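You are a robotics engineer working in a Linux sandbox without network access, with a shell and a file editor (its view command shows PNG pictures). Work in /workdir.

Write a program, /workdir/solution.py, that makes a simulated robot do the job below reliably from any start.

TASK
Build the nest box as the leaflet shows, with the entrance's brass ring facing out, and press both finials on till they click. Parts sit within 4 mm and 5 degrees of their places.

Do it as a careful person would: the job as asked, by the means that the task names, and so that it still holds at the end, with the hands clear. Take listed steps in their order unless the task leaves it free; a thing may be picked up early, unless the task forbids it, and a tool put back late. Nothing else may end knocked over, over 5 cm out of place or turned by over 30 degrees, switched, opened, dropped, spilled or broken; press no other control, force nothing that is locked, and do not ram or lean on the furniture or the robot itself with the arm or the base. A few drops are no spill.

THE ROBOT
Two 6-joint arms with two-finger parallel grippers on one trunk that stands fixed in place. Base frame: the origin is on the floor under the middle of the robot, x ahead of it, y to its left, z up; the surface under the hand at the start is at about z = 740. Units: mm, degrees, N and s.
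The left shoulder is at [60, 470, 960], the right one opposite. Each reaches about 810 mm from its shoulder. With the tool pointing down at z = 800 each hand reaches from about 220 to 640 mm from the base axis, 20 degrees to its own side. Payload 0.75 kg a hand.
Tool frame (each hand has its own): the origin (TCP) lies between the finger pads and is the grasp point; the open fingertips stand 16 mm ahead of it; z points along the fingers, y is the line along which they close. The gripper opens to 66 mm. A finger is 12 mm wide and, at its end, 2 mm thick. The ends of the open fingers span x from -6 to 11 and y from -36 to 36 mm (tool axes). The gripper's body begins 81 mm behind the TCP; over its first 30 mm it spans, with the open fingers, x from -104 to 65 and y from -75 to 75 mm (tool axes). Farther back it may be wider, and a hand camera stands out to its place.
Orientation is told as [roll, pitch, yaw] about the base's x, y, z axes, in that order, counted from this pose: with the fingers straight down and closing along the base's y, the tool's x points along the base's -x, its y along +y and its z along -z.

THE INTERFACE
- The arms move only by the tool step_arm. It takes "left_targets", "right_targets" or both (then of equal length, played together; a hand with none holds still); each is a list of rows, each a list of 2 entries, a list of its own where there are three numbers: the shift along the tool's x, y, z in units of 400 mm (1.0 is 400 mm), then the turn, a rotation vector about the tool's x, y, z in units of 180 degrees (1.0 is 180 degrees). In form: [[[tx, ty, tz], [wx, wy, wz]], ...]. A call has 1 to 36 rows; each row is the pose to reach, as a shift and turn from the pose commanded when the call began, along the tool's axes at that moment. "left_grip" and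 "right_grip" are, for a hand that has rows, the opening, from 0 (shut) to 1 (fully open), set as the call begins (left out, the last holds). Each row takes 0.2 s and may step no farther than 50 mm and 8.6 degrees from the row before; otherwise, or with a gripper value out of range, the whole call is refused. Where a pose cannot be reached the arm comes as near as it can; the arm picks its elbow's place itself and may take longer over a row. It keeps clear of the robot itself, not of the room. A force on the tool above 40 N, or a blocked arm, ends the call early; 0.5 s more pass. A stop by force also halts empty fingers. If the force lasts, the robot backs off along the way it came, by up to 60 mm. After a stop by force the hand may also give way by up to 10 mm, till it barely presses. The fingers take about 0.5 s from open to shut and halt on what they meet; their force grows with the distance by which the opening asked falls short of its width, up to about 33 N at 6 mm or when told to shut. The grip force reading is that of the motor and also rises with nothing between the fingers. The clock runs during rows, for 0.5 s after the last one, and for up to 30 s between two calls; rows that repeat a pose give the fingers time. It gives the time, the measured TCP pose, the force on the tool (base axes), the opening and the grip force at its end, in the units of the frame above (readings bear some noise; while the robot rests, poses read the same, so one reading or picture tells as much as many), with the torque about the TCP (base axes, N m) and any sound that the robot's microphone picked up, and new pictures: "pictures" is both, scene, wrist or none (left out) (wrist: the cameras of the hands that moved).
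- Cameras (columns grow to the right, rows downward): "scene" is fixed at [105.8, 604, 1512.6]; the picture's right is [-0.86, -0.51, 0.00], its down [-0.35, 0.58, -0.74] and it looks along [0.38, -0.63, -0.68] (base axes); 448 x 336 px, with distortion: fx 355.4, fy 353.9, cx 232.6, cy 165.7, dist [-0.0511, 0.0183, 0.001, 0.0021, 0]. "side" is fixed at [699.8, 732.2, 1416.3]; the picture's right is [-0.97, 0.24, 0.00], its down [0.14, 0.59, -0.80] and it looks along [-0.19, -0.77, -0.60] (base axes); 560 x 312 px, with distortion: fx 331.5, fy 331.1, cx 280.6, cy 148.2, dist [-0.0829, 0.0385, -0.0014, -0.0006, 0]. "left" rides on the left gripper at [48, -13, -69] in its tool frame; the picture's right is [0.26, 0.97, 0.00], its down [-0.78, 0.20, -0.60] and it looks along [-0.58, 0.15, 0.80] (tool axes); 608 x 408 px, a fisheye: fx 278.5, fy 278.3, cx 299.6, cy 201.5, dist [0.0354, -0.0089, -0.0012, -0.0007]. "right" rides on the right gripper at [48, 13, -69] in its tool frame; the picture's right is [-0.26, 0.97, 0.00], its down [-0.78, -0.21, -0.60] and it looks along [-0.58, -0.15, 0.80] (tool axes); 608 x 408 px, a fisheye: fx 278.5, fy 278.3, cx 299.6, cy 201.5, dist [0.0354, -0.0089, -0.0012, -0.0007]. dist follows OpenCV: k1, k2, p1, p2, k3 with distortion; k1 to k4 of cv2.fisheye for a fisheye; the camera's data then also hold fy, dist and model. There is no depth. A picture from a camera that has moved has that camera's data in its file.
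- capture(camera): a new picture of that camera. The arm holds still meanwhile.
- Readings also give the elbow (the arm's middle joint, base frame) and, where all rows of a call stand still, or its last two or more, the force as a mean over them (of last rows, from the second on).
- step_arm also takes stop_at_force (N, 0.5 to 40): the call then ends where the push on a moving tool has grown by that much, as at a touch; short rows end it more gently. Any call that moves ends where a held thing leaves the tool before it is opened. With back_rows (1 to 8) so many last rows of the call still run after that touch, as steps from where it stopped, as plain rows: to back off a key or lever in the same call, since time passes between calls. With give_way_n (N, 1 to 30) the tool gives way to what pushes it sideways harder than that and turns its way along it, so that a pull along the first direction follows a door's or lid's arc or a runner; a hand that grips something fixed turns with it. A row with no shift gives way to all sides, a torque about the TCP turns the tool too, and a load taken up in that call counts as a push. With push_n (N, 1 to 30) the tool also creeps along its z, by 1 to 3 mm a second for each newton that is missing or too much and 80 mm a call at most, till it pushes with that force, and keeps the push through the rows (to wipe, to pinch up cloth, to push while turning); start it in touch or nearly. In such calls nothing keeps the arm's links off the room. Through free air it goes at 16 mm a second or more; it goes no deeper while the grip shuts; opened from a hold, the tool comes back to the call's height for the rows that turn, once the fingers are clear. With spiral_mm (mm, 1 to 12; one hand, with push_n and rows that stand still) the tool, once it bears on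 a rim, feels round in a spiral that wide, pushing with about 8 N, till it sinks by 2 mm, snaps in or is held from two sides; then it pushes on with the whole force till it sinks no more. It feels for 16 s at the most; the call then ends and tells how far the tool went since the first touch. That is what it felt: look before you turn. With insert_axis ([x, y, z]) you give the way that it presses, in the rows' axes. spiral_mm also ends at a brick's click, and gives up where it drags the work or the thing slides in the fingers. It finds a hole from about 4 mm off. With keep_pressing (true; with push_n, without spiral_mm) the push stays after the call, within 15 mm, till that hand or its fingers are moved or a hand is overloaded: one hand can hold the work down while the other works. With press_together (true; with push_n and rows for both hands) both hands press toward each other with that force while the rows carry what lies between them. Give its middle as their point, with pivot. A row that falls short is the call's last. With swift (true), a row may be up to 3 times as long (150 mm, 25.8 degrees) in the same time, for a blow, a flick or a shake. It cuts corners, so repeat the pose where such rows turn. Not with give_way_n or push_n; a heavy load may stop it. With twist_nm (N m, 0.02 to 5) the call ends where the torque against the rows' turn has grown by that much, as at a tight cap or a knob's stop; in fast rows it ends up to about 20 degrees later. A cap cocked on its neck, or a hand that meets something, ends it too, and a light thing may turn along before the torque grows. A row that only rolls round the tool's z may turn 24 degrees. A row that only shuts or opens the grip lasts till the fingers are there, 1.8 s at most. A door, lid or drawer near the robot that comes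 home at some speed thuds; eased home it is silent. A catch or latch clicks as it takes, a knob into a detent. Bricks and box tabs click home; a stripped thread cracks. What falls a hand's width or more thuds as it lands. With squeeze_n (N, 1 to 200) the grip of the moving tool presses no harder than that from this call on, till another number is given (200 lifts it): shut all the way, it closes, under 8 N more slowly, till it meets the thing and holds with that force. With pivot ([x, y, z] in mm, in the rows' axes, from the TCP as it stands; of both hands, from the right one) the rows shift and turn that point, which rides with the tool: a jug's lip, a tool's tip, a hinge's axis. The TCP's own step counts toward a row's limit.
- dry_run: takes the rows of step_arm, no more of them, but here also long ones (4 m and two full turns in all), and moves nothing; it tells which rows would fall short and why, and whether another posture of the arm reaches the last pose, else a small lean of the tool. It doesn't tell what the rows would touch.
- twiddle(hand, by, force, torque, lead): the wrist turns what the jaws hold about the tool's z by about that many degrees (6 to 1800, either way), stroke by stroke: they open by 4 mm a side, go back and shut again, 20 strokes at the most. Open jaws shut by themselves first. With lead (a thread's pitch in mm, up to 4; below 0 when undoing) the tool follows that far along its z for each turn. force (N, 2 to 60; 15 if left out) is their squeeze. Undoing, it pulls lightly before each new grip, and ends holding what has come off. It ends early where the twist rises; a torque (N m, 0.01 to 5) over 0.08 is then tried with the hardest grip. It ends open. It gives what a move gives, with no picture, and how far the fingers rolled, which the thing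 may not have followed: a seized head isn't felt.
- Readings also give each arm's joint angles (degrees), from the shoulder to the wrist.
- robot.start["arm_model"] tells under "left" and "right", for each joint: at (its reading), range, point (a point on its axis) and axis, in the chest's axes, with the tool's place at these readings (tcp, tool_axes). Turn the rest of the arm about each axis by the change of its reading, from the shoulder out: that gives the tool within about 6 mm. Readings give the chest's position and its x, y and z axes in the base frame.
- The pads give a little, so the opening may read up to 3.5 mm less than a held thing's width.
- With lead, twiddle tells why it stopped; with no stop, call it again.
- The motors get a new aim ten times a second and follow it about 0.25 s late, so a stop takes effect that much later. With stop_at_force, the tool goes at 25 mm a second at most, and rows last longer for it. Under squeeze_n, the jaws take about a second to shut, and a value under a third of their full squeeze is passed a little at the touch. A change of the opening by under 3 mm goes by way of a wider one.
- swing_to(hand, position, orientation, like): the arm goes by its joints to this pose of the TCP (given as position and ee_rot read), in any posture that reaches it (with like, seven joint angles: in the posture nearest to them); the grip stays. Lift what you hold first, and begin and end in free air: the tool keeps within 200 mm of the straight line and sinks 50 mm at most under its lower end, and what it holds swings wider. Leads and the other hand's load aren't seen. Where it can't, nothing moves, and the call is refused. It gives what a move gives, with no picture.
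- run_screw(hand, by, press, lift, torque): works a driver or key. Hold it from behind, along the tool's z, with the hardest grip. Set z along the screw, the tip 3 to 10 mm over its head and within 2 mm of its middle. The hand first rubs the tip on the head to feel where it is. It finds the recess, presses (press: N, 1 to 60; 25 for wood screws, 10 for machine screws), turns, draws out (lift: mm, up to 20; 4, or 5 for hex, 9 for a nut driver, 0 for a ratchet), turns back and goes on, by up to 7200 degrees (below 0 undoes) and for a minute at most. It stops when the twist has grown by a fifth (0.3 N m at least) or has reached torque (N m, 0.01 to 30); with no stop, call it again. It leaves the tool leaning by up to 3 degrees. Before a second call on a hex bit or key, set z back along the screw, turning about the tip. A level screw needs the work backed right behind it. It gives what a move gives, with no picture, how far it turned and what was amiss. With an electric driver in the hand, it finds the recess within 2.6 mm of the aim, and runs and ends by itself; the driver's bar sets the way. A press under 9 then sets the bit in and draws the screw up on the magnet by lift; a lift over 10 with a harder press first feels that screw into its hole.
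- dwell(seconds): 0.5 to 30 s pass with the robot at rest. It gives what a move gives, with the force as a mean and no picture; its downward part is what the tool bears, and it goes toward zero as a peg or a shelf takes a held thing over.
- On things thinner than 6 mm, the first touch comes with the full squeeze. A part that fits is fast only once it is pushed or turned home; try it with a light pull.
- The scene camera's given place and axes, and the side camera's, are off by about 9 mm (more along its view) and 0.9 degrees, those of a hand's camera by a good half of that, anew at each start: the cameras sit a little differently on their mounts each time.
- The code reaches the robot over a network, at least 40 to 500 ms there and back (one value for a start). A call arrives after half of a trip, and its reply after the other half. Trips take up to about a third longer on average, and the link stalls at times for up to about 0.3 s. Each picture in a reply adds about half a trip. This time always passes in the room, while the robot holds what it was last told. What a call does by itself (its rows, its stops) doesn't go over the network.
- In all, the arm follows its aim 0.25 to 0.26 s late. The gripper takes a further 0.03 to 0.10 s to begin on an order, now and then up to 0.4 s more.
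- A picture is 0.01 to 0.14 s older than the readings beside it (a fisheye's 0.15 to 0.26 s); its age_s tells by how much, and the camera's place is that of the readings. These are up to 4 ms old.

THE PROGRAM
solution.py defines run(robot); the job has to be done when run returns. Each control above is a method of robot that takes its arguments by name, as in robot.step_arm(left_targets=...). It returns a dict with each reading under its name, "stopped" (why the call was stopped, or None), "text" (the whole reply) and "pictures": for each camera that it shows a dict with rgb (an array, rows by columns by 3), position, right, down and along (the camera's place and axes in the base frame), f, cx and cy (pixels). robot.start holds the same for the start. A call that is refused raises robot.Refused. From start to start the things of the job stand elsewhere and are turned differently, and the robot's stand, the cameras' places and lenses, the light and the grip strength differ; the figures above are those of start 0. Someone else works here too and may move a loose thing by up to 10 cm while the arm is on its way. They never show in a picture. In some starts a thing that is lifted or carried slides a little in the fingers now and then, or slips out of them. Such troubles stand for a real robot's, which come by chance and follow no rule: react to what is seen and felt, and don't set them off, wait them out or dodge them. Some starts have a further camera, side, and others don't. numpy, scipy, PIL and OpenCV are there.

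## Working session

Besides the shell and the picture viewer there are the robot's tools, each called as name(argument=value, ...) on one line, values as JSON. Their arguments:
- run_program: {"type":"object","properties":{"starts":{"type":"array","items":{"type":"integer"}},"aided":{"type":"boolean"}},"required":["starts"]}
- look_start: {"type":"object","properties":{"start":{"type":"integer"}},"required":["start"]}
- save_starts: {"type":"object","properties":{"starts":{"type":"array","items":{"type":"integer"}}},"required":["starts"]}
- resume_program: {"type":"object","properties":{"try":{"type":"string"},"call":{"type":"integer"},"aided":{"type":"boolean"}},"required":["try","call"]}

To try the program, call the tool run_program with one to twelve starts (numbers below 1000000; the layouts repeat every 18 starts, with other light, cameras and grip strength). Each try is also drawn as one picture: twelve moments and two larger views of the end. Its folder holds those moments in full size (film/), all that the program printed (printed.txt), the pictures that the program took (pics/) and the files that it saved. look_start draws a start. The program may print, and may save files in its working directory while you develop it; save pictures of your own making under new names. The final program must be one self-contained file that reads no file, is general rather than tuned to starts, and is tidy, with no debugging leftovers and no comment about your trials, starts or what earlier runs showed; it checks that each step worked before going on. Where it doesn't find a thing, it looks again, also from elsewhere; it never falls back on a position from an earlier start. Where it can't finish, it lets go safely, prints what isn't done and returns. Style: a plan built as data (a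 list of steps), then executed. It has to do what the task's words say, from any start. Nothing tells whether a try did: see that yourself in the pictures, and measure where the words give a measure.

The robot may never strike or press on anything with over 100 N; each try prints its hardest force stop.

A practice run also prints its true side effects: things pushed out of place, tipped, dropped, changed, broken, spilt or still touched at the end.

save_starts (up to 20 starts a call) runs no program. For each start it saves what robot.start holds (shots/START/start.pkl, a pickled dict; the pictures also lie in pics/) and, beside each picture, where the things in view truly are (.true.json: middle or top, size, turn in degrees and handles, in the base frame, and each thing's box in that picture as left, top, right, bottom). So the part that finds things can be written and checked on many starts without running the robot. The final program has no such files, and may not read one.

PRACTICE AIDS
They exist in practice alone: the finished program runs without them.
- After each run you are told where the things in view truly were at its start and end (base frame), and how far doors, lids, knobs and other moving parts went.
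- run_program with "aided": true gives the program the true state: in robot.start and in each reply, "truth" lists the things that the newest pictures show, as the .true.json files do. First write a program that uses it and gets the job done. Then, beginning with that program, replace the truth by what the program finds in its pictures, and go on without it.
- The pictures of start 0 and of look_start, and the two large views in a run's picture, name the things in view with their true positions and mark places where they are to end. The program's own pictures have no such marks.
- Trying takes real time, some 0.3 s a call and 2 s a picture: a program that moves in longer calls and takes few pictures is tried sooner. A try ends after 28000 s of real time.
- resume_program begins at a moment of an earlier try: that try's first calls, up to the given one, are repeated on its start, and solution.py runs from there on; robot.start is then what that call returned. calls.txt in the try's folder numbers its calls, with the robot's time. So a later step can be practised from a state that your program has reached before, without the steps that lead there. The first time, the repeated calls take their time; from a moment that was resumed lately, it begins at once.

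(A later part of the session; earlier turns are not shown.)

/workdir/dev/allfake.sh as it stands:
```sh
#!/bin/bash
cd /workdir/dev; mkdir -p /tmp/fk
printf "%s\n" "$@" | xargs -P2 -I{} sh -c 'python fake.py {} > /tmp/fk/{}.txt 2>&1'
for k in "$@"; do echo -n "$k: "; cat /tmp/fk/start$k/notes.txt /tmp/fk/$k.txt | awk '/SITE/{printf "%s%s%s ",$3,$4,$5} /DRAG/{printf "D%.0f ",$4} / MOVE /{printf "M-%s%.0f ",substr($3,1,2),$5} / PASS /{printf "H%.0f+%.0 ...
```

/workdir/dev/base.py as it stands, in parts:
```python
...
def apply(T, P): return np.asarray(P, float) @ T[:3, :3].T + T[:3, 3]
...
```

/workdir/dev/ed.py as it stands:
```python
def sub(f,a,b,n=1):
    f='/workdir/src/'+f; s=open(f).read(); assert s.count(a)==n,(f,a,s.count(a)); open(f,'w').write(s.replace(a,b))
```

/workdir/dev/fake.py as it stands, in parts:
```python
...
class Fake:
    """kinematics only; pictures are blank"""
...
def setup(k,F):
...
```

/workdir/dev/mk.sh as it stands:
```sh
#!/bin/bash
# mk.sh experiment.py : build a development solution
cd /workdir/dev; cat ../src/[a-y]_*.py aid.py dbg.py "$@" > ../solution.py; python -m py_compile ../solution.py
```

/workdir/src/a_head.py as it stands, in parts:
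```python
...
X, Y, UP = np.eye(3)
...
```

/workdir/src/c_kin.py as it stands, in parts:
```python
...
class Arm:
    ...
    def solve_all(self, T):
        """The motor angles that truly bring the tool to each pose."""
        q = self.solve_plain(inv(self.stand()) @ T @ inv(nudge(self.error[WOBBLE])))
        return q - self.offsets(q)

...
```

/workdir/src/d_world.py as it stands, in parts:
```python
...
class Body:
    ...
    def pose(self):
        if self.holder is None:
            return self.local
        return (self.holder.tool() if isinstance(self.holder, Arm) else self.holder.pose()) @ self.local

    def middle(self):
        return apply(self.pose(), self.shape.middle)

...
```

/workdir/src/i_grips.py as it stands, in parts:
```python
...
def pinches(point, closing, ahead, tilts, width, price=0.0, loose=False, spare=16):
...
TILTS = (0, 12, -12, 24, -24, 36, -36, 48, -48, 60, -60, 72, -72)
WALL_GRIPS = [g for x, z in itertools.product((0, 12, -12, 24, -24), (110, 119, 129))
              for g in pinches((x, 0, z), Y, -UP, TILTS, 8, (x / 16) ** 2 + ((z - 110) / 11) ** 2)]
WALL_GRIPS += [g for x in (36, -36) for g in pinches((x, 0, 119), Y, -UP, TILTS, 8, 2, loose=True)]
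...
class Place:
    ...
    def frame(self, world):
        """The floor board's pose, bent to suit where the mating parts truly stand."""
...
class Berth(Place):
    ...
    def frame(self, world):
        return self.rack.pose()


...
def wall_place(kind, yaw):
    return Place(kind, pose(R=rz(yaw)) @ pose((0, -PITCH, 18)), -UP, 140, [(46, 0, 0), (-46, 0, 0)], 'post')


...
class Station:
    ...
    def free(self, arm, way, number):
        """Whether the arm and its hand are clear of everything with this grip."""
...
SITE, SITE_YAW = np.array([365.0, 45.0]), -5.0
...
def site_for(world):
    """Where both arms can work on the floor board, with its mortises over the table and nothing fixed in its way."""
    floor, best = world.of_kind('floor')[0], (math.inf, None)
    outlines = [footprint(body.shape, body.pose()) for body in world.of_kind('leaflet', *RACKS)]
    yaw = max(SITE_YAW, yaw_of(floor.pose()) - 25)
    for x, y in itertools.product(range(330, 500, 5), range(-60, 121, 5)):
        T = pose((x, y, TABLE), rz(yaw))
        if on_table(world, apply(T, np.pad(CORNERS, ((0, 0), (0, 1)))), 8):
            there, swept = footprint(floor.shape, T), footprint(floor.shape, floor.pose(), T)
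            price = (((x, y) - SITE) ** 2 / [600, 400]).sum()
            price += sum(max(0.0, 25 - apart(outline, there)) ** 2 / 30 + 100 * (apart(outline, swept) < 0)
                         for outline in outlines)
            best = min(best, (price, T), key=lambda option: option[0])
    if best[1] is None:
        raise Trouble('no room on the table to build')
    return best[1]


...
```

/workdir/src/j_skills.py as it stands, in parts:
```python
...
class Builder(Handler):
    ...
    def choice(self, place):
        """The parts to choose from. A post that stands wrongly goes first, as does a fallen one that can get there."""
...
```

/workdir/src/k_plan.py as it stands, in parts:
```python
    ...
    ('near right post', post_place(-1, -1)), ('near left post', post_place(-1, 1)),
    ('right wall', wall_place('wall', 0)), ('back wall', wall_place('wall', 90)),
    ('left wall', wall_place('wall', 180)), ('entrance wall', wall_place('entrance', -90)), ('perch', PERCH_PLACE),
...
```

```bash
cd /workdir && sed -n 331,560p src/j_skills.py
```

```text
    def withdraw(self):
        out = max(0.0, self.depth()) + HOVER + 4
        self.builder.glide(self.arm, shifted(self.arm.tool(), -self.axis * out), 6, trust=0)
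        self.jostle()
        self.builder.hold_look(self.arm, slip=2)
        self.builder.glide(self.arm, self.course()[0], 12)

    def insert(self):
        across, along = self.off(self.place.at(self.place.depth))
        if across < 15 and -HOVER < along < self.place.depth + 5:
            if along > 4.5 and self.drive_home():
                return
            self.withdraw()
        self.bring()
        for attempt in range(6):
            self.hover(attempt % 2 == 0)
            if self.enter() and self.drive_home():
                return
            self.withdraw()
        raise Trouble('the %s would not go into its place' % self.place.kind)

    def stays(self):
        """Looks whether the part that has been let go is still in its place, where it is free only along the axis."""
        builder, part = self.builder, self.part
        play = np.append(0.7 + 2 * np.abs(self.axis @ self.goal()[:3, :3]), np.full(3, 60 / part.shape.radius))
        about = None if part.kind == 'post' else pose(part.shape.middle)
        for number, arm in enumerate((self.arm, self.helper, self.helper)):
            if number == 2:
                self.change_view()
            self.world.put(part, inv(self.base.pose()) @ self.goal(), play, self.base, about)
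            builder.audit(builder.look(arm, settled(part)))
            across, along = stray(part.pose(), self.goal(), self.mouth(), self.axis)
            note('DONE', part.fit, part.marks.seen, across, along, self.state())
            if part.fit > 0.45 and across < 5 and along > -3:
                return True
        return False

    def fault(self):
        """What is amiss with the part that has been let go, or None."""
        if not self.stays():
            return 'the %s was not seen to stay in its place' % self.place.kind
        if self.place.kind == 'finial' and not self.clicked():
            return 'a finial was not heard to click'
        return None

    def run(self):
        """Fits the part and lets go. A fault calls for a new grip; one that outlasts it is kept for the report."""
        self.runs += 1
        regripped = not self.arm.held
        if regripped:
            self.builder.take(self.arm, self.part, self.grip, tight=True)
        self.insert()
        self.world.hand_over(self.part, self.base)
        self.builder.let_go(self.arm, self.grip.loosed, -self.axis * (3 if self.place.kind == 'roof' else 0))
        self.jostle()
        fault = self.fault()
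        if fault and not regripped:
            raise Trouble(fault)
        if fault:
            self.builder.doubts.append(fault)


class Builder(Handler):

    def __init__(self, robot):
        super().__init__(robot)
        self.site, self.failed, self.fitting, self.doubts = None, set(), None, []

    def untried(self, arm, grip):
        return not grip.loose and (arm, grip) not in self.failed

    def choice(self, place):
        """The parts to choose from. A post that stands wrongly goes first, as does a fallen one that can get there."""
        world = self.world
        parts = [part for part in world.of_kind(place.kind) if part.home is None]
        for part in parts:
            if part.holder is self.floor:
                return [part]
            if part.kind == 'post' and part.holder is None:
                source, target = resting(world, part, part.pose()), seat(world, part, place, place.frame(world))
                if cheapest(source, target, self.untried) or passing(source, target, self.untried)[1]:
                    return [part]
        return parts

    def fetch(self, place):
        """Takes a part in a grip that will do for its place, and tells that move."""
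        world = self.world
        for _ in range(3):
            frame, parts = place.frame(world), self.choice(place)
            target, sources = seat(world, parts[0], place, frame), [resting(world, part, part.pose()) for part in parts]
            move = min(filter(None, (cheapest(source, target, self.untried) for source in sources)),
                       key=lambda move: move.price, default=None)
            direct = move.price if move else math.inf
            if direct < 8:
                break
            if place.kind not in ('finial', 'perch'):
                price, first, second, T = min((passing(source, target, self.untried) for source in sources),
                                              key=lambda option: option[0])
                if price + 3 < direct:
                    self.failed.add((second.arm, second.grip))
                    self.pass_on(first, second, T)
                    return second
            if place.kind not in LOOSE:
                break
            area = footprint(self.floor.shape, frame)
            price, first, spot = min((staging(world, part, place, frame, area) for part in parts),
                                     key=lambda option: option[0])
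            if price >= direct:
                break
            self.set_down(first, spot)
            self.find_lost()
        if move is None:
            raise Trouble('found no way to take the %s to its place' % place.kind)
        note('FIT', place.kind, round(move.price, 1), move.arm.name, move.part.middle(), 'z',
             (move.part.pose() @ move.grip.T)[:3, 2], move.grip.T[:3, 3])
        self.failed.add((move.arm, move.grip))
        self.take(move.arm, move.part, move.grip)
        self.lift(move.arm)
        return move

    def fit(self, place):
        if self.fitting is None:
            move = self.fetch(place)
            self.fitting = Fitting(self, move.arm, self.floor, place, SAME[place.kind][move.way])
        self.fitting.run()
        part, home, self.fitting = self.fitting.part, place.T @ self.fitting.same, None
        self.failed.clear()
        if part.kind == 'post' and part.origin[0] in (None, self.floor):
            self.retire()
            self.find_grooves([part], [])
            if abs(yaw_of(inv(home) @ part.local)) > 45:
                raise Trouble('the grooves of a post face the wrong way')
        part.home = home
        self.world.jostle(self.floor, 0.2)

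    def put_back(self, arm):
        """Returns the part in the hand to where it came from, or else leaves it on the table."""
        part = arm.held
        holder, local = part.origin
        if holder is not None:
            return Fitting(self, arm, holder, Berth(part.kind, holder, local), np.eye(4)).run()
        if arm.strain(local @ inv(part.local)) == math.inf:
            return self.set_aside(arm)
        return self.lower(arm, local)

    def set_aside(self, arm):
        world, part = self.world, arm.held
        for _, T in free_spots(world, part, footprint(HOUSE, self.floor.pose())):
            spot = resting(world, part, T)
            move = cheapest(spot, spot, lambda other, grip: other is arm and grip is arm.grip)
            if move and move.price < 20:
                return self.lower(arm, T @ SAME[part.kind][move.way])
        raise Trouble('found nowhere to put the %s down' % part.kind)

    def recover(self):
        """Makes ready for another try. A part that is on its way to its place gets a second run in the same grip."""
        fitting = self.fitting
        for arm in self.world.arms:
            part = arm.held
            if part is self.floor:
                part.lost = True
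                self.let_go(arm, arm.grip.loosed)
            elif part and not self.holds(arm):
                self.fitting = arm.held = None
                self.grip(arm, arm.grip.loosed)
                self.seek_dropped(part)
            elif part and not (fitting and (fitting.runs < 2 or not self.returnable(arm))):
                self.fitting = None
                self.put_back(arm)
        if fitting and fitting is self.fitting and not fitting.arm.held and fitting.runs > 1:
            self.fitting = None
            self.seek_dropped(fitting.part)
        if not any(arm.held for arm in self.world.arms):
            self.retire()

    @staticmethod
    def returnable(arm):
        holder, local = arm.held.origin
        return holder is None or arm.strain(holder.pose() @ local @ inv(arm.held.local)) < 20

    def give_up(self):
        """Empties the hands and takes them clear, as far as that still goes."""
        for arm, skill in itertools.product(self.world.arms, (self.put_back, self.set_aside)):
            if arm.held:
                    skill(arm)
            self.retire()

    def clear_site(self, places):
        """Chooses a site within reach of both arms and sets aside those parts in the way that can be got at."""
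        world, floor = self.world, self.floor
        self.site = site = site_for(world)
        note('SITE', site[:2, 3])
        for _ in range(10):
            self.find_lost()
            swept = footprint(floor.shape, floor.pose(), site)
            for part in [part for part in world.of_kind(*LOOSE) if in_way(world, part, site, swept)]:
                place = next(place for place in places if place.kind == part.kind)
                _, move, spot = staging(world, part, place, site, swept)
                if move:
                    self.set_down(move, spot)
                    break
            else:
                return
        raise Trouble('found no way to clear the table')

    def prepare(self, places):
        """Draws the floor board to a cleared site."""
        world, floor = self.world, self.floor
        self.clear_site(places)
        for _ in range(5):
            self.find_lost()
            miss = miss_of(floor.pose(), self.site)
            if norm(miss[:3]) < 12 and abs(miss[5]) < 5:
                return
            source = Station(world, floor, [[floor.pose()]])
            for share in (1, 0.6, 0.3):
                goal = blend(floor.pose(), self.site, share)
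                move = cheapest(source, Station(world, floor, [[blend(floor.pose(), goal, 0.5), goal]]))
                if move:
                    self.drag(move, goal)
                    break
        raise Trouble('the floor board could not be brought within reach')
```

```bash
cd /workdir && cat dev/fake.py; tail -20 /tmp/fk/4.txt; grep -E "SITE|FIT|DRAG|TROUBLE|PASS" /tmp/fk/start4/notes.txt | cut -c1-200; for d in runs/024*94* runs/022*112* runs/02*94*; do echo $d; grep -hE "SITE|FIT wall|floor " $d/notes.txt 2>/dev/null| cut -c1-200; done
```

```text
from lib import *
import lib, shutil
class Fake:
    """kinematics only; pictures are blank"""
    class Refused(Exception): pass
    def __init__(s,k):
        s.start=pickle.load(open(f'/workdir/shots/{k}/start.pkl','rb')); s.w=World(s.start); s.t=0
        s.cmd={a.name:a.read_pose(s.start) for a in s.w.arms}; s.width={a.name:66. for a in s.w.arms}; s.pics=0
    def reply(s):
        from scipy.spatial.transform import Rotation as Rot
        r=dict(time=s.t,stopped=None,text='',pictures={})
        for a in s.w.arms:
            T=s.cmd[a.name]; q=a.solve_plain(T); n=a.name
            r.update({n+'_position':T[:3,3].tolist(),n+'_ee_rot':Rot.from_matrix(T[:3,:3]@DOWN).as_euler('xyz',degrees=True).tolist(),n+'_joint angles':np.insert(q,2,0).tolist(),n+'_gripper_width':s.width[n],n+'_force':[0,0,0],n+'_finger_force':0})
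        return r
    def step_arm(s,**kw):
        for n in s.cmd:
            if n+'_targets' in kw:
                B=s.cmd[n]; assert 1<=len(kw[n+'_targets'])<=36
                for t,w in kw[n+'_targets']:
                    T=B@pose(np.array(t)*400,turn(np.array(w)*180)); d=twist_of(inv(s.cmd[n])@T); assert norm(d[:3])<50 and norm(d[3:])<8.6; s.cmd[n]=T; s.t+=.2
                if n+'_grip' in kw: s.width[n]=kw[n+'_grip']*66 or s.want
        s.t+=.8; return s.reply()
def setup(k,F):
    g={}; exec(compile(open('/workdir/solution.py').read(),'solution.py','exec'),g); g['FRICTION']*=0; g['STIFFNESS']*=1e4
    def look(d,arm,*q):
        F.pics+=1
        for b in d.world.bodies: b.marks=g["Marks"](1.,100,50.,50.)
        return True
    B=g['Builder']; B.look=look; B.audit=lambda *a:None; co=B.close_on
    def close_on(d,arm,part,grip,there=True): F.want=grip.width-1; co(d,arm,part,grip,there)
    B.close_on=close_on
    def survey(d):
        w=d.world; f=f'/workdir/dev/found{k}.pkl'; ts=truth_scene(pickle.load(open('/workdir/dev/truths.pkl','rb'))[k]); rnd=np.random.default_rng(int(os.environ.get('SEED',0)))
        x=[T for kind,T in ts if kind=='post rack'][0][0,3]-222; w.table=np.array([[x,-560],[x+600,-560],[x+600,650],[x,650]],np.float32)
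        if os.path.exists(f): ts=[t for t in ts if t[0]!='finial']+[t for t in pickle.load(open(f,'rb')) if t[0] in('finial','leaflet')]
        off=rnd.normal(size=3)*[5,5,0]*(os.environ.get('SEED','0')!='0'); w.table=w.table+off[:2].astype(np.float32)
        for kind,T in ts: w.add(kind,shifted(T,off),ON_TABLE)
        for p in w.of_kind('post'): w.hand_over(p,w.of_kind('post rack')[0])
        f=d.floor; f.local=pose(f.local[:3,3],rz((yaw_of(f.local)+45)%90-45))
        if len(w.of_kind('finial'))<2: del g['PLAN'][-2]
        for a in w.arms: d.park(a)
    g['PLAN'][0]=('survey',survey); return g
if __name__=='__main__':
    k=int(sys.argv[1]); D='/tmp/fk/start%d'%k; shutil.rmtree(D,True); os.makedirs(D); os.chdir(D); F=Fake(k)
    setup(k,F)['run'](F); print('pics',F.pics)
Stopped: found no way to take the wall to its place
Not done: fit the back wall; fit the left wall; fit the entrance wall; fit the perch; fit the back gable; fit the front gable; fit the left roof board; fit the right roof board; fit the ridge bar; fit the back finial; fit the front finial; take the hands clear
real 19 cpu 19
pics 38
2 SITE [425.  45.]
13 DRAG left 0.0 [-59.  72.  26.]
22 FIT post 3.4 left [543. 215. 828.] z [ 0.6 -0.  -0.8] [  0.    7.1 110.7]
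38 FIT post 0.4 left [477. 215. 828.] z [-0.   0.2 -1. ] [  4.6   0.  113.2]
53 FIT post 0.9 left [608. 215. 828.] z [ 0.4  0.  -0.9] [ -0.5   0.  114.5]
70 FIT post 2.5 left [672. 215. 828.] z [ 0.6  0.  -0.8] [  0.   -7.1 110.7]
86 FIT wall 11.7 left [560.  355.  817.5] z [ 0.6  0.  -0.8] [ -2.3   0.  127.2]
108 TROUBLE found no way to take the wall to its place
110 TROUBLE found no way to take the wall to its place
110 TROUBLE found no way to take the wall to its place
110 TROUBLE found no way to take the wall to its place
110 TROUBLE found no way to take the wall to its place
110 TROUBLE found no way to take the wall to its place
runs/024*94*
runs/022_start112
runs/023_start94
23 SITE [430.  45.]
50 floor 0.95 [434.   48.6 740.   -0.   -0.   -3.7] [430.  45. 740.  -0.   0.  -5.]
197 FIT wall 11.8 left [566.  349.8 817.1] z [ 0.6 -0.  -0.8] [  2.3   0.  127.2]
224 FIT wall 13.7 left [566.6 399.9 817.3] z [ 0.6 -0.  -0.8] [  2.3   0.  127.2]
251 FIT wall 0.6 left [567.5 450.1 816.9] z [ 0.4 -0.  -0.9] [  0.5   0.  118.5]
```

```bash
cd /workdir && cat src/h_scout.py
```

```text
# ---------------------------------------------------------------- looking around

STOCK = {'leaflet': 1, 'post rack': 1, 'wall rack': 1, 'roof rack': 1, 'ridge': 1, 'gable': 2, 'finial': 2, 'perch': 1}
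LOOKOUTS = [(280, 270, 1070, 10, -12, 0), (370, 90, 1040, 50, 35, 160), (540, 130, 1030, 35, 45, 160),
            (660, 300, 1030, 15, 45, 160)]
NOWHERE = pose((0, 0, -5000))


class Scout(Driver):

    @property
    def floor(self):
        return self.world.of_kind('floor')[0]

    def park(self, arm):
        goal = arm.solve(aim((300, -330 * arm.side, 1090), 25 * arm.side, 15))
        if travel_length(goal - arm.q) > 60:
            self.travel(arm, goal)

    def rise(self, arm):
        """Takes a low, empty hand straight up from among the things on the table, if there is room for that."""
        higher = arm.solve(shifted(arm.tool(), UP * 70))
        if arm.tool()[2, 3] < TABLE + 130 and not arm.held and higher is not None:
            if Room(self.world, arm).gap_at(higher, arm.width) > 10:
                self.glide(arm, arm.tool(higher))

    def retire(self):
        """Takes both hands clear, the higher one first unless the other is in its way."""
        arms = sorted(self.world.arms, key=lambda arm: -arm.tool()[2, 3])
        for arm in arms:
            with contextlib.suppress(Trouble):
                self.rise(arm)
                self.park(arm)
        for arm in arms:
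            self.park(arm)

    def reach(self, arm, tools, width=None):
        """Goes to the first of these poses of the tool; the other arm makes way for them all."""
        world, other = self.world, self.world.other(arm)
        postures = [self.joints(arm, T) for T in tools]
        if not other.held:
            standing = [body for body in world.bodies if body is not arm.held]
            room, direct = Room(world, other, standing, postures), Room(world, arm, standing)
            ends = [(arm.q, direct.gap_at(arm.q, OPEN))]
            if room.gap_at(other.q, OPEN) < 15 or not direct.passable(arm.q, postures[0], OPEN, ends):
                self.park(other)
        self.travel(arm, postures[0], width)

    def face(self, arm, points, distance, cost, shun=(), others=None):
        """Takes the arm to a good place to see the points from; tells whether it has one."""
        q = vantage(self.world, arm, points, distance, cost, shun, others)
        if q is not None:
            self.travel(arm, q, OPEN)
        return q is not None

    def review(self, views):
        """Takes in the pictures once more, with all that is known by now; yields each in its turn."""
        world = self.world
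        for arm in world.arms:
            world.cov[arm.slot, arm.slot] += np.diag(0.2 * ARM_DOUBT) ** 2
        for view in views:
            world.read(view.reply)
            world.see(view.arm, view.shot)
            view.settle(world)
            yield view
        world.read(self.reply)
        world.table = table_outline(views)

    def hunt(self, likenesses, views):
        """The pose of a thing of one of these likenesses that is not yet known, or None."""
        taken = [footprint(body.shape, body.pose()) for body in self.world.bodies if body.middle()[2] > 0]
        options = [likeness.hunt(views, self.world.table, taken) for likeness in likenesses]
        note('  hunt', likenesses[0].colour, *[x for option in options for x in (*option[2][:2], option[1])])
        covers = [likeness.cover(views, T) for likeness, (T, _, _) in zip(likenesses, options)]
        note('  cover', *covers)
        T, _, (colour, edges, _) = options[np.argmax(covers)]
        return T if colour + 2 * edges > (0.6 if likenesses[0].shape is PANEL else 1.15) else None

    def take_stock(self, kinds, views):
        world = self.world
        for kind in kinds:
            for _ in range(STOCK[kind] - len(world.of_kind(kind))):
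                T = self.hunt([LIKENESS[kind]], views)
                if T is None:
                    break
                found = [world.add(kind, T, found_doubt(kind))]
                if kind in RACKS:
                    found += [world.add(RACKS[kind][0], pose(place), [0.7, 0.7, 0.3, 0.5, 0.5, 1], found[0])
                              for place in RACKS[kind][1]]
                for view, body in itertools.product(views, found):
                    view.blank(body.shape, view.back @ body.pose(), 5)

    def find_floor(self, views):
        options = [(*LIKENESS['floor'].hunt([view], self.world.table)[:2], view) for view in views]
        T, score, view = max(options, key=lambda option: option[1])
        if score > 1.8:
            self.world.add('floor', T @ pose(R=rz(-90 * round(yaw_of(T) / 90))), ON_TABLE * [25, 25, 1, 1, 1, 5])
            views.sort(key=lambda other: other is not view)

    def groove_marks(self, view, post):
        """For the post's x and y, how much this picture speaks for a groove on that side and not on the opposite one:
        the middle of a grooved side differs in tone from both its flanks."""
        rows = np.array([(10.3, 0, 140.2), (12, 0, 140.2)] + [(14.2, 0, z) for z in range(10, 136, 12)])
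        marks = []
        for yaw in range(0, 360, 90):
            points = apply(post.pose() @ pose(R=rz(yaw)), rows[:, None] + np.outer([-9.2, 9.2, -2.4, 0, 2.4], Y))
            pixels = view.pixels(points)
            shown = view.shot.inside(pixels) & ~self.world.hidden(view.arm, np.vstack(points)).reshape(-1, 5)
            shown = shown.all(1) & (norm(pixels[:, 0] - pixels[:, 1]) > 6)
            tone = view.shot.sample(view.tone, pixels)[..., 0]
            contrast = np.abs(tone[:, :2] - tone[:, 2:].mean(1, keepdims=True)).min(1)
            marks.append((np.minimum(contrast / 0.4, 1) - 0.4) @ (shown * np.where(rows[:, 2] > 140, 4, 1)))
        return np.subtract(marks[:2], marks[2:])

    def ring_marks(self, view, wall):
        """For each face of the wall, how much this picture speaks for a brass ring: it is yellower than the wood."""
        marks = []
        for y in (-4.5, 4.5):
            points = apply(wall.pose(), [circle((0, y, 102), (0, 1, 0), radius, 24) for radius in (20, 31)])
            pixels = view.pixels(points)
            shown = (view.shot.inside(pixels) & ~self.world.hidden(view.arm, np.vstack(points)).reshape(2, -1)).all(0)
            yellow = view.shot.sample(view.tone, pixels) @ [0.5, 0.5, -1]
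            shown &= norm(pixels[0] - pixels[1]) > 3
            marks.append(((yellow[0] - yellow[1]) / 0.15 - 0.4).clip(-0.6, 1)[shown].sum())
        return np.array(marks)

    def close_view(self, points, side):
        """Yields a picture of the points from that side and above, if an arm can get there."""
        arm = self.world.arms[int(points.mean(0)[1] < 0)]
        if self.face(arm, points, 220, lambda way: 100 * abs(way @ side + 0.7)):
            view = self.look(arm)
            view.settle(self.world)
            yield view

    def find_grooves(self, posts, views):
        """Finds which way each post's grooves face."""
        marks = np.ones((len(posts), 2))
        for view in views:
            marks += [self.groove_marks(view, post) for post in posts]
        note('votes', *marks)
        for number, axis in np.ndindex(marks.shape):
            sides = [posts[number].pose() @ pose(R=rz(90 * axis + half)) for half in (0, 180)]
            for T in sorted(sides, key=lambda T: T[0, 0]):
                if abs(marks[number, axis]) < 8 and T[2, 0] > -0.5:
                    for view in self.close_view(apply(T, [(15, 0, 110), (11, 0, 141)]), T[:3, 0]):
                        marks += [self.groove_marks(view, post) for post in posts]
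                        note('votes', *marks)
        for post, (x, y) in zip(posts, np.where(marks > 0, 1, -1)):
            self.world.relabel(post, 'post', math.degrees(math.atan2(y, x)) - 45)

    def find_entrance(self, views):
        """Finds which wall is the entrance, and which face its ring is on."""
        walls = self.world.of_kind('wall')
        marks = sum(np.array([self.ring_marks(view, wall) for wall in walls]) for view in self.review(views))
        for number, face in sorted(np.ndindex(marks.shape), key=lambda index: -marks[index]):
            if marks.max() < 25:
                T = walls[number].pose() @ pose((0, 0, 102), rz(180 * face))
                for view in self.close_view(apply(T, circle((0, -5, 0), Y, 20, 8)), -T[:3, 1]):
                    marks += [self.ring_marks(view, wall) for wall in walls]
        note('rings', *marks)
        if marks.max() <= 15:
            raise Trouble('could not tell which wall is the entrance')
        number, face = np.unravel_index(marks.argmax(), marks.shape)
        self.world.relabel(walls[number], 'entrance', 180 * face)

    def further_views(self, views):
        """Yields new pictures of the spots on the table that the views show least."""
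        world = self.world
        spots = table_grid(40).reshape(-1, 3)
        spots = spots[depth_in(world.table, spots) > 20]
        for body in world.bodies:
            if body.middle()[2] > 0:
                spots = spots[depth_in(footprint(body.shape, body.pose()), spots) < -10]
        while len(spots):
            shown = sum(view.shot.sample(view.open, view.pixels(spots[None]))[0] for view in views)
            spot = spots[(shown + (spots[:, 0] - 500).clip(0) / 150).argmin()]
            spots = spots[norm(spots - spot) > 130]
            view = self.inspect(spot)
            if view:
                yield view

    def inspect(self, spot, *questions):
        """A picture of this spot of the table from well above, or None."""
        for arm in sorted(self.world.arms, key=lambda arm: norm(arm.shoulder - spot)):
            if not arm.held:
                if not self.world.other(arm).held:
                    self.park(self.world.other(arm))
                if self.face(arm, spot, 290, lambda way: 60 * (1 + way[2])):
                    view = self.look(arm, *questions)
                    view.settle(self.world)
                    return view
        return None

    def survey(self):
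        """Finds all the parts, and with them how the arms and their cameras truly stand."""
        world = self.world
        world.forget()
        views = [self.photo(arm) for arm in world.arms]
        for arm in world.arms:
            self.park(world.other(arm))
            for x, y, z, heading, tilt, roll in LOOKOUTS:
                self.travel(arm, arm.solve(aim((x, -y * arm.side, z), heading * arm.side, tilt, roll * arm.side), -3))
                views.append(self.photo(arm))
        self.identify(views)

    def identify(self, views):
        world = self.world
        list(self.review(views))
        for view in itertools.chain([None], itertools.islice(self.further_views(views), 10)):
            views += [view] if view else []
            if not world.of_kind('floor'):
                self.find_floor(views)
                list(self.review(views))
            self.take_stock(['leaflet', *RACKS], views)
            if all(world.of_kind(kind) for kind in RACKS) and not world.of_kind('entrance'):
                self.find_grooves(world.of_kind('post'), self.review(views))
                self.find_entrance(views)
            self.take_stock(STOCK, views)
            missing = [kind for kind, count in (STOCK | {'floor': 1}).items()
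                       if kind != 'leaflet' and len(world.of_kind(kind)) < count]
            if not missing:
                list(self.review(views))
                return
        raise Trouble('could not find: ' + ', '.join(missing))

    def audit(self, view):
        """Marks the loose things that the picture should show and does not."""
        world = self.world
        doubtful = [body for body in world.of_kind('floor', *LOOSE)
                    if body.holder is None and body.marks.seen > 15 and body.fit < 0.55]
        if doubtful:
            view.settle(world)
        for body in doubtful:
            likeness, T = LIKENESS[body.kind], body.pose()
            points = apply(T, likeness.inner)
            body.local = NOWHERE
            pixels = view.pixels(points)
            pixels = pixels[view.shot.inside(pixels) & ~world.hidden(view.arm, points)]
            body.local = T
            if len(pixels) > 25:
                body.lost |= view.shot.sample(view.colours['table'].astype(np.float32), pixels[None]).mean() > 0.4

    def relocate(self, part):
        """Finds a thing anew that is not where it was."""
        world, before = self.world, part.pose()
        riders = [body for body in world.bodies if body.holder is part]
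        likenesses = [each[part.kind] for each in (LIKENESS, TOPPLED) if part.kind in each]
        likenesses = [house_likeness(part, riders)] if riders else likenesses
        for arm in world.arms:
            self.rise(arm)
        first = self.inspect(before[:3, 3] * [1, 1, 0] + UP * TABLE)
        world.put(part, NOWHERE, ON_TABLE)
        views = []
        for view in filter(None, itertools.chain([first], itertools.islice(self.further_views(views), 10))):
            view.settle(world)
            views.append(view)
            T = self.hunt(likenesses, views)
            if T is not None:
                break
        else:
            raise Hopeless('could not find the %s again' % part.kind)
        world.lay(part, T @ pose(R=rz(90 * round(yaw_of(inv(T) @ before) / 90))) if part is self.floor else T)
        questions = [swapped(part)] if reversible(part) else []
        if part.kind in ('ridge', 'post'):
            questions.append(propped(part, view.arm.camera()[:3, 3]))
        world.weigh(view.arm, view.shot, questions)
        part.lost = False
        note('RELOCATED', part.kind, before[:3, 3], part.pose()[:3, 3], part.fit, part.pose()[:3, 2])
        if part.kind == 'post':
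            view.settle(world)
            self.find_grooves([part], [view])
```

```bash
cd /workdir && grep -h "SITE" runs/02[234]*/notes.txt | awk '{print $3,$4,$5}' | sort | uniq -c | sort -k2 | tr '\n' ';'; echo; for d in runs/02[234]*; do k=${d##*start}; echo -n "$((k%18)):$(grep -m1 SITE $d/notes.txt | awk '{print $3,$4}') "; done; echo
cd dev; python - <<'E'
from ed import sub
sub('i_grips.py',"price = (((x, y) - SITE) ** 2 / [600, 400]).sum()","price = (((x, y - 0.4 * max(0.0, x - SITE[0])) - SITE) ** 2 / [600, 400]).sum()")
E
./mk.sh; ./allfake.sh 4 9; SEED=1 ./allfake.sh 4 9; SEED=2 ./allfake.sh 4 9
```

```text
      1 [360. 30.] ;      1 [365. 30.] ;      1 [365. 35.] ;     23 [365. 45.] ;      1 [370. 35.] ;      2 [375. 35.] ;      1 [375. 45.] ;      2 [385. -10.] ;      1 [430. 45.] ;
0: 1: 2: 3: 4: 5: 6: 7: 8: 9: 10: 11: 2:[365. 45.] 7:[365. 45.] 0:[370. 35.] 1:[365. 45.] 3:[365. 45.] 4:[430. 45.] 5:[365. 45.] 6:[365. 45.] 8:[375. 45.] 9:[385. -10.] 10:[365. 35.] 11:[365. 45.] 12:[365. 45.] 13:[365. 30.] 14:[365. 45.] 15:[365. 45.] 16:[360. 30.] 17:[375. 35.] 0:[375. 35.] 5:[365. 45.] 6:[365. 45.] 9:[385. -10.] 
4: [425.70.] M-pe0 D0 pL2 pL0 pL1 pL2 wL7 wL13 wL0 eL0 pL1 M-ga1 gR4 M-ga5 gR1 rR3 H1+3 H6+4 fR7 <333 TROUBLE a finial was not heard to click> fR2 <367 TROUBLE a finial was not heard to click> t 1060 cpu 20 pics 132
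9: [375.-10.] M-pe1 D0 H4+8 pL1 pL2 pL3 H8+1 wL10 wL1 eL1 pL1 gR2 gR7 rR0 H1+3 rR4 fR1 <321 TROUBLE a finial was not heard to click> t 957 cpu 22 pics 117
4: [425.70.] M-pe0 D0 pL2 pL0 pL1 pL2 wL7 wL15 wL0 eL0 pL1 M-ga2 gR4 M-ga5 gR1 rR3 H1+3 H5+4 fR7 <333 TROUBLE a finial was not heard to click> fR2 <367 TROUBLE a finial was not heard to click> t 1060 cpu 21 pics 132
9: [375.-5.] M-pe1 D0 pL9 pL1 pL2 pL3 H8+1 wL10 wL1 eL1 pL1 gR2 M-ga5 gR1 rR0 H1+3 rR5 fR1 <322 TROUBLE a finial was not heard to click> t 951 cpu 26 pics 119
4: [425.70.] M-pe0 D0 pL2 pL0 pL1 pL3 wL7 wL13 wL0 eL0 pL1 M-ga1 gR4 M-ga5 gR1 rR3 H1+3 H5+4 fR7 <333 TROUBLE a finial was not heard to click> fR2 <367 TROUBLE a finial was not heard to click> t 1064 cpu 20 pics 132
9: [375.-10.] M-pe1 D0 H4+8 pL1 pL2 pL3 H8+1 wL9 wL1 eL1 pL1 gR2 gR7 rR0 H1+3 rR4 fR1 <321 TROUBLE a finial was not heard to click> t 959 cpu 21 pics 117grep: runs/022_start108/notes.txt: No such file or directory
grep: runs/022_start109/notes.txt: No such file or directory
grep: runs/022_start110/notes.txt: No such file or directory
grep: runs/022_start111/notes.txt: No such file or directory
grep: runs/022_start112/notes.txt: No such file or directory
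grep: runs/022_start113/notes.txt: No such file or directory
grep: runs/022_start114/notes.txt: No such file or directory
grep: runs/022_start115/notes.txt: No such file or directory
grep: runs/022_start116/notes.txt: No such file or directory
grep: runs/022_start117/notes.txt: No such file or directory
grep: runs/022_start118/notes.txt: No such file or directory
grep: runs/022_start119/notes.txt: No such file or directory
```

```bash
cd /workdir/dev; cat > z1.py <<'E'
from fake import *
k=int(sys.argv[1]); D='/tmp/fk/z%d'%k; shutil.rmtree(D,True); os.makedirs(D); os.chdir(D); F=Fake(k)
g=setup(k,F); b=g['Builder'](F)
for name,*step in g['PLAN']:
    if name==sys.argv[2]: break
    g['carry_out'](b,*step)
place=step[1]; w=b.world; parts=b.choice(place); frame=place.frame(w)
target=g['seat'](w,parts[0],place,frame); arm=w.arms[0]
for part in parts:
  src=g['resting'](w,part,part.pose()); print(part.middle())
  rows=[]
  for n,gr in enumerate(src.grips):
    for way in range(len(target.ways)):
        sp,tp=src.price[arm][0][n],target.price[arm][way][n]
        if np.isfinite(tp) and target.free(arm,way,n):
            rows.append((tp+gr.price,sp,tp,gr.price,apply(gr.T,g['PAD']).round(),(part.pose()@gr.T)[:3,2].round(2),np.isfinite(sp) and src.free(arm,0,n), arm.solve_all(target.tools[way,2,n]).round(), arm.solve_all(src.tools[0,0,n]).round()))
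  rows.sort(key=lambda r:r[0]+min(r[1],12))
  for r in rows[:14]: print(*[np.round(x,1) for x in r])
E
python z1.py 4 "fit the back wall"
```

```text
Traceback (most recent call last):
  File "/workdir/dev/z1.py", line 6, in <module>
    g['carry_out'](b,*step)
    ~~~~~~~~~~~~~~^^^^^^^^^
  File "solution.py", line 2634, in carry_out
    return skill(builder, *arguments)
  File "solution.py", line 2592, in prepare
    self.clear_site(places)
    ~~~~~~~~~~~~~~~^^^^^^^^
  File "solution.py", line 2575, in clear_site
    note('SITE', site[:2, 3])
    ~~~~^^^^^^^^^^^^^^^^^^^^^
  File "solution.py", line 2701, in note
    with open('notes.txt','a') as o: print(len(TAPPED.log)-1,*map(f,a),file=o)
                                               ^^^^^^
NameError: name 'TAPPED' is not defined. Did you mean: 'TOPPLED'?
```

```bash
cd /workdir/dev; sed -i "s/^g=setup(k,F); /g=setup(k,F); g['note']=lambda *a:None; /" z1.py; python z1.py 4 "fit the back wall"; cat dbg.py
```

```text
[560.  405.  817.5]
import pickle, time, os
np.set_printoptions(suppress=True,linewidth=200,precision=1)
class Tap:
    def __init__(s,robot): s.r=robot; s.start=robot.start; s.Refused=robot.Refused; s.log=[('start',{},robot.start)]
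    def __getattr__(s,n):
        def f(**kw):
            r=getattr(s.r,n)(**kw); s.log.append((n,kw,r))
            odd=[k for k in r if not k.startswith(('left_','right_','chest','left joints','right joints','stopped in')) and k not in('time','text','stopped','pictures','truth','taken','stops so far')]
            if r.get('stopped') or odd: note('  !',r.get('stopped'),{k:r[k] for k in odd})
            return r
        return f
def keep(d,name):
    w=d.world; st=dict(cov=w.cov,table=w.table,arms=[{k:v for k,v in a.__dict__.items() if k not in('held','grip')} for a in w.arms],
        bodies=[(b.kind,b.local,None if b.holder is None else b.holder.name if isinstance(b.holder,Arm) else w.bodies.index(b.holder),b.home) for b in w.bodies])
    pickle.dump(st,open(name+'.pkl','wb')); note('KEPT',name,'time',d.reply['time'])
def note(*a):
    def f(x): return round(float(x),2) if isinstance(x,float) else tuple(map(f,x)) if isinstance(x,tuple) else x
    with open('notes.txt','a') as o: print(len(TAPPED.log)-1,*map(f,a),file=o)
    if a[0]=='STEP': keep(D,f'k{a[1]}')
    if a[0]=='STEP' and a[1]==globals().get('LAST',99): raise SystemExit
Plain,plain_run=Builder,run
class Builder(Plain):
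    def __init__(d,r):
        global D
        D=d; Plain.__init__(d,r)
    def look(d,arm,*q):
        v=Plain.look(d,arm,*q); n=len(d.robot.log)-1
        cv2.imwrite(f'o{n:04d}.jpg',overlay(d.world,arm,v.shot,1.5,f'{n} {arm.name}')[...,::-1])
        bad=[f'{b.kind}:{b.fit*100:.0f}/{b.marks.seen}' for b in d.world.bodies if b.marks.seen>25 and b.fit<.5]
        if bad: note('   poor',*bad)
        return v
def run(robot):
    global TAPPED
    TAPPED=Tap(robot); t0=time.time(); pickle.dump(robot.start,open('start.pkl','wb'))
    try: plain_run(TAPPED)
    except SystemExit: pass
    except Exception as e:
        import traceback; note(traceback.format_exc()); print('FAILED',repr(e))
    finally:
        keep(D,'last'); pickle.dump(TAPPED.log,open('log.pkl','wb')); print('real',round(time.time()-t0),'cpu',round(time.process_time()))Traceback (most recent call last):
  File "/workdir/dev/z1.py", line 18, in <module>
    for r in rows[:14]: print(*[np.round(x,1) for x in r])
                                ~~~~~~~~^^^^^
    return _wrapfunc(a, 'round', decimals=decimals, out=out)
    return _wrapit(obj, method, *args, **kwds)
    result = getattr(arr, method)(*args, **kwds)
numpy._core._exceptions._UFuncOutputCastingError: Cannot cast ufunc 'multiply' output from dtype('float64') to dtype('bool') with casting rule 'same_kind'
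```

```bash
cd /workdir/dev; sed -i "s/np.round(x,1)/np.round(1.0*x,1)/" z1.py; python z1.py 4 "fit the back wall"
```

```text
[560.  405.  817.5]
8.1 4.9 4.3 3.8 [  0.   0. 129.] [ 0.6  0.  -0.8] 1.0 [ 34.  35.  46.  32.  81. -62.] [ 10.  17. 110. -19.  18.  26.]
10.3 4.3 6.0 4.4 [ 12.   0. 129.] [ 0.6  0.  -0.8] 1.0 [ 35.  37.  43.  31.  82. -60.] [  9.  19. 107. -17.  19.  24.]
9.1 7.1 4.7 4.4 [ 12.   0. 129.] [ 0.6  0.  -0.8] 1.0 [ 34.  36.  45.  31.  81. 119.] [  10.   19.  108.  -18.   18. -155.]
4.7 inf 3.2 1.5 [  0.   0. 119.] [-0.6  0.  -0.8] 0.0 [ 34.  34.  49.  32.  79. -63.] [ 6. nan nan nan nan nan]
4.7 inf 3.2 1.5 [  0.   0. 119.] [ 0.6  0.  -0.8] 0.0 [ 34.  34.  49.  32.  79. -63.] [ 10.  19. 110. -20.  16.  28.]
5.1 inf 0.7 4.4 [  0.   0. 129.] [-0.7  0.  -0.7] 0.0 [ 30.  30.  60.  45.  71. -73.] [ 6. nan nan nan nan nan]
5.1 inf 0.7 4.4 [  0.   0. 129.] [ 0.7  0.  -0.7] 0.0 [ 30.  30.  60.  45.  71. -73.] [  11.   16.  119. -109.    8.  116.]
5.6 inf 3.6 2.0 [ 12.   0. 119.] [ 0.6  0.  -0.8] 0.0 [ 34.  35.  48.  32.  79. 118.] [  10.   20.  109.  -20.   17. -153.]
5.6 inf 3.6 2.0 [-12.   0. 119.] [-0.6  0.  -0.8] 0.0 [ 34.  35.  48.  32.  79. 118.] [ 6. nan nan nan nan nan]
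5.8 inf 0.8 5.0 [ 12.   0. 129.] [ 0.7  0.  -0.7] 0.0 [ 31.  31.  59.  45.  71. 108.] [  10.   18.  117. -109.    8.  -63.]
5.8 inf 0.8 5.0 [-12.   0. 129.] [-0.7  0.  -0.7] 0.0 [ 31.  31.  59.  45.  71. 108.] [ 6. nan nan nan nan nan]
6.0 inf 1.0 5.0 [ 12.   0. 129.] [ 0.7  0.  -0.7] 0.0 [ 31.  31.  58.  45.  71. -71.] [  10.   18.  116. -102.    8.  109.]
6.0 inf 1.0 5.0 [-12.   0. 129.] [-0.7  0.  -0.7] 0.0 [ 31.  31.  58.  45.  71. -71.] [ 6. nan nan nan nan nan]
14.4 3.7 8.3 6.0 [ 24.   0. 129.] [ 0.6  0.  -0.8] 1.0 [ 36.  39.  39.  31.  83. -58.] [  9.  21. 104. -16.  20.  22.]
[560.  455.  817.5]
4.7 inf 3.2 1.5 [  0.   0. 119.] [-0.6  0.  -0.8] 0.0 [ 34.  34.  49.  32.  79. -63.] [ 1. nan nan nan nan nan]
4.7 inf 3.2 1.5 [  0.   0. 119.] [ 0.6  0.  -0.8] 0.0 [ 34.  34.  49.  32.  79. -63.] [  2.  18. 112.  -5.  15.   7.]
5.1 inf 0.7 4.4 [  0.   0. 129.] [-0.7  0.  -0.7] 0.0 [ 30.  30.  60.  45.  71. -73.] [ 1. nan nan nan nan nan]
5.1 inf 0.7 4.4 [  0.   0. 129.] [ 0.7  0.  -0.7] 0.0 [ 30.  30.  60.  45.  71. -73.] [   2.   16.  120. -153.    4.  155.]
5.6 inf 3.6 2.0 [ 12.   0. 119.] [ 0.6  0.  -0.8] 0.0 [ 34.  35.  48.  32.  79. 118.] [   2.   19.  110.   -5.   15. -173.]
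5.6 inf 3.6 2.0 [-12.   0. 119.] [-0.6  0.  -0.8] 0.0 [ 34.  35.  48.  32.  79. 118.] [ 1. nan nan nan nan nan]
5.8 inf 0.8 5.0 [ 12.   0. 129.] [ 0.7  0.  -0.7] 0.0 [ 31.  31.  59.  45.  71. 108.] [   2.   17.  118. -154.    4.  -24.]
5.8 inf 0.8 5.0 [-12.   0. 129.] [-0.7  0.  -0.7] 0.0 [ 31.  31.  59.  45.  71. 108.] [ 1. nan nan nan nan nan]
6.0 inf 1.0 5.0 [ 12.   0. 129.] [ 0.7  0.  -0.7] 0.0 [ 31.  31.  58.  45.  71. -71.] [   2.   17.  117. -145.    3.  147.]
6.0 inf 1.0 5.0 [-12.   0. 129.] [-0.7  0.  -0.7] 0.0 [ 31.  31.  58.  45.  71. -71.] [ 1. nan nan nan nan nan]
6.6 inf 4.5 2.0 [ 12.   0. 119.] [ 0.6  0.  -0.8] 0.0 [ 35.  36.  46.  31.  80. -61.] [  2.  20. 109.  -5.  16.   6.]
6.6 inf 4.5 2.0 [-12.   0. 119.] [-0.6  0.  -0.8] 0.0 [ 35.  36.  46.  31.  80. -61.] [ 1. nan nan nan nan nan]
6.7 inf 2.4 4.4 [ 12.   0. 129.] [-0.6  0.  -0.8] 0.0 [ 32.  32.  51.  32.  80. 116.] [ 1. nan nan nan nan nan]
6.7 inf 2.4 4.4 [-12.   0. 129.] [ 0.6  0.  -0.8] 0.0 [ 32.  32.  51.  32.  80. 116.] [   2.   15.  115.   -6.   14. -173.]
```

```bash
cd /workdir/dev; python - <<'E'
from ed import sub
sub('i_grips.py',"for g in pinches((x, 0, z), Y, -UP, TILTS, 8, (x / 16)","for g in pinches((x, 0, z), Y, -UP, (*TILTS, 30, -30), 8, (x / 16)")
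E
./mk.sh; ./allfake.sh 4 9; SEED=1 ./allfake.sh 4 9
python - <<'E'
from ed import sub
sub('k_plan.py',"('right wall', wall_place('wall', 0)), ('back wall', wall_place('wall', 90)),","('back wall', wall_place('wall', 90)), ('right wall', wall_place('wall', 0)),")
E
./mk.sh; ./allfake.sh 4 9; SEED=1 ./allfake.sh 4 9
```

```text
4: [425.70.] M-pe0 D0 pL2 pL0 pL1 pL2 wL5 wL8 wL0 eL0 pL1 M-ga1 gR4 M-ga5 gR1 rR3 H1+3 H6+4 fR7 <333 TROUBLE a finial was not heard to click> fR2 <367 TROUBLE a finial was not heard to click> t 1061 cpu 22 pics 132
9: [375.-10.] M-pe1 D0 H4+8 pL1 pL2 pL3 H6+2 wL10 wL1 eL1 pL1 gR2 gR7 rR0 H1+3 rR4 fR1 <320 TROUBLE a finial was not heard to click> t 944 cpu 22 pics 117
4: [425.70.] M-pe0 D0 pL2 pL0 pL1 pL2 wL5 wL8 wL0 eL0 pL1 M-ga2 gR4 M-ga5 gR1 rR3 H1+3 H5+4 fR7 <333 TROUBLE a finial was not heard to click> fR2 <367 TROUBLE a finial was not heard to click> t 1061 cpu 21 pics 132
9: [375.-5.] M-pe1 D0 pL9 pL1 pL2 pL3 H6+2 wL10 wL1 eL1 pL1 gR2 M-ga5 gR1 rR0 H1+3 rR5 fR1 <321 TROUBLE a finial was not heard to click> t 937 cpu 25 pics 119
4: [425.70.] M-pe0 D0 pL2 pL0 pL1 pL2 wL8 wL6 wL0 eL0 pL1 M-ga1 gR4 M-ga5 gR1 rR3 H1+3 H6+4 fR7 <332 TROUBLE a finial was not heard to click> fR2 <366 TROUBLE a finial was not heard to click> t 1056 cpu 19 pics 132
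9: [375.-10.] M-pe1 D0 H4+8 pL1 pL2 pL3 wL8 H6+2 wL1 eL1 pL1 gR2 gR7 rR0 H1+3 rR4 fR1 <319 TROUBLE a finial was not heard to click> t 943 cpu 17 pics 117
4: [425.70.] M-pe0 D0 pL2 pL0 pL1 pL2 wL8 wL6 wL0 eL0 pL1 M-ga2 gR4 M-ga5 gR1 rR3 H1+3 H5+4 fR7 <332 TROUBLE a finial was not heard to click> fR2 <366 TROUBLE a finial was not heard to click> t 1056 cpu 19 pics 132
9: [375.-5.] M-pe1 D0 pL9 pL1 pL2 pL3 wL7 H6+2 wL1 eL1 pL1 gR2 M-ga5 gR1 rR0 H1+3 rR5 fR1 <320 TROUBLE a finial was not heard to click> t 936 cpu 19 pics 119
```

```bash
cd /workdir/dev; ./allfake.sh 0 1 2 3 5 6 7 8 10 11 12 13 14 15 16 17 | sed 's/<[0-9]* TROUBLE a finial was not heard to click>//g'
```

```text
0: [375.35.] M-pe0 D1 pL2 pL0 pL1 pL2 wL4 wL9 wL0 eL0 pR1 gR2 M-ga4 gR1 rR0 H1+3 H4+4 fR2  fR1  t 988 cpu 15 pics 128
1: [365.45.] M-pe0 M-ri0 M-fi1 D0 pL1 pL0 pL0 pL0 wL2 wL4 wL0 eL0 pR2 M-ga0 gR2 M-ga5 gR1 rR0 H1+3 rL2 fL1  fR1  t 1060 cpu 29 pics 138
2: [365.45.] M-pe0 D1 pL1 pL0 pL0 pL1 wL2 wL4 wL0 eL0 pR2 M-ga0 gR1 gR1 rR0 H1+3 H4+4 fR2  fR5  t 1013 cpu 18 pics 128
3: [365.45.] M-ga1 M-pe2 M-ri1 M-fi0 M-fi0 D0 pL1 pL0 pL0 pL0 wL2 wL4 wL0 eL0 pL0 gR1 M-ga5 gR1 rR0 H1+3 rL2 fL1  fR1  t 1142 cpu 29 pics 142
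5: [365.45.] M-ga2 M-pe0 M-ri3 M-fi5 M-fi0 D0 pL1 pL0 pL0 pL0 wL2 wL4 wL0 eL0 pL0 gR1 M-ga5 gR1 rR0 H1+3 rL2 fR2  fR1  t 1138 cpu 33 pics 142
6: [365.45.] M-pe0 M-ri0 D0 pL1 pL0 pL0 pL1 wL2 wL4 wL0 eL0 pL0 gR2 gR1 rR0 H1+3 H8+4 fR3  t 957 cpu 15 pics 119
7: [365.45.] M-ga0 M-pe0 M-fi1 M-fi0 D1 pL1 pL0 pL0 pL1 wL2 wL4 wL0 eL0 pR2 gR2 gR1 rR0 H1+3 H16+2 fL1  fL0  t 1057 cpu 27 pics 136
8: [375.50.] M-pe0 M-fi0 M-fi0 D4 pL1 pL0 pL0 pL2 wL4 wL7 wL0 eL0 pR3 M-ga2 gR2 M-ga5 gR1 rR1 H1+3 H4+4 fL1  fR1  t 1139 cpu 30 pics 140
10: [360.35.] M-pe0 D0 pL1 pL0 pL0 pL1 wL2 wL6 wL0 eL0 pR1 gR2 gR1 rR0 H1+3 H4+4 fR2  fR1  t 976 cpu 14 pics 124
11: [365.45.] M-fi0 M-pe1 D0 pL1 pL0 pL0 pL1 wL2 wL4 wL0 eL0 pR2 gR2 M-ga5 gR1 rR0 H1+3 H2+4 fL1  t 972 cpu 20 pics 123
12: [365.45.] M-pe1 M-fi0 D0 pL1 pL0 pL0 pL1 wL2 wL4 wL0 eL0 pL0 M-ga0 gR1 M-ga5 gR1 rR0 H1+3 H3+4 fL1  fR1  t 1090 cpu 27 pics 136
13: [365.30.] M-ga0 M-pe0 M-fi0 D0 pL2 pL0 pL0 pL0 wL3 wL6 wL0 eL0 pL0 gR1 gR1 rR0 H1+3 H4+4 fL1  fR1  t 1070 cpu 23 pics 132
14: [365.45.] M-fi0 M-pe0 M-ri7 D2 pL1 pL0 pL0 pL1 wL2 wL4 wL0 eL0 pR2 gR6 gR6 rR0 H1+3 rL2 fL1  t 945 cpu 20 pics 121
15: [365.45.] M-fi0 M-pe0 D0 pL1 pL0 pL0 pL1 wL2 wL4 wL0 eL0 pL0 M-ga0 gR1 M-ga5 gR1 rR0 H1+3 H4+4 fR2  t 1025 cpu 26 pics 127
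16: [365.30.] M-pe0 M-ri2 D0 pL2 pL0 pL0 pL0 wL3 wL6 wL0 eL0 pL0 gR4 gR2 rR0 H1+3 rL2 fR2  fR1  t 1038 cpu 16 pics 126
17: [375.35.] M-pe0 D0 pL2 pL0 pL1 pL2 wL4 wL9 wL0 eL0 pR1 gR6 M-ga5 gR1 rR0 H1+3 H4+4 fR2  t 927 cpu 16 pics 119
```

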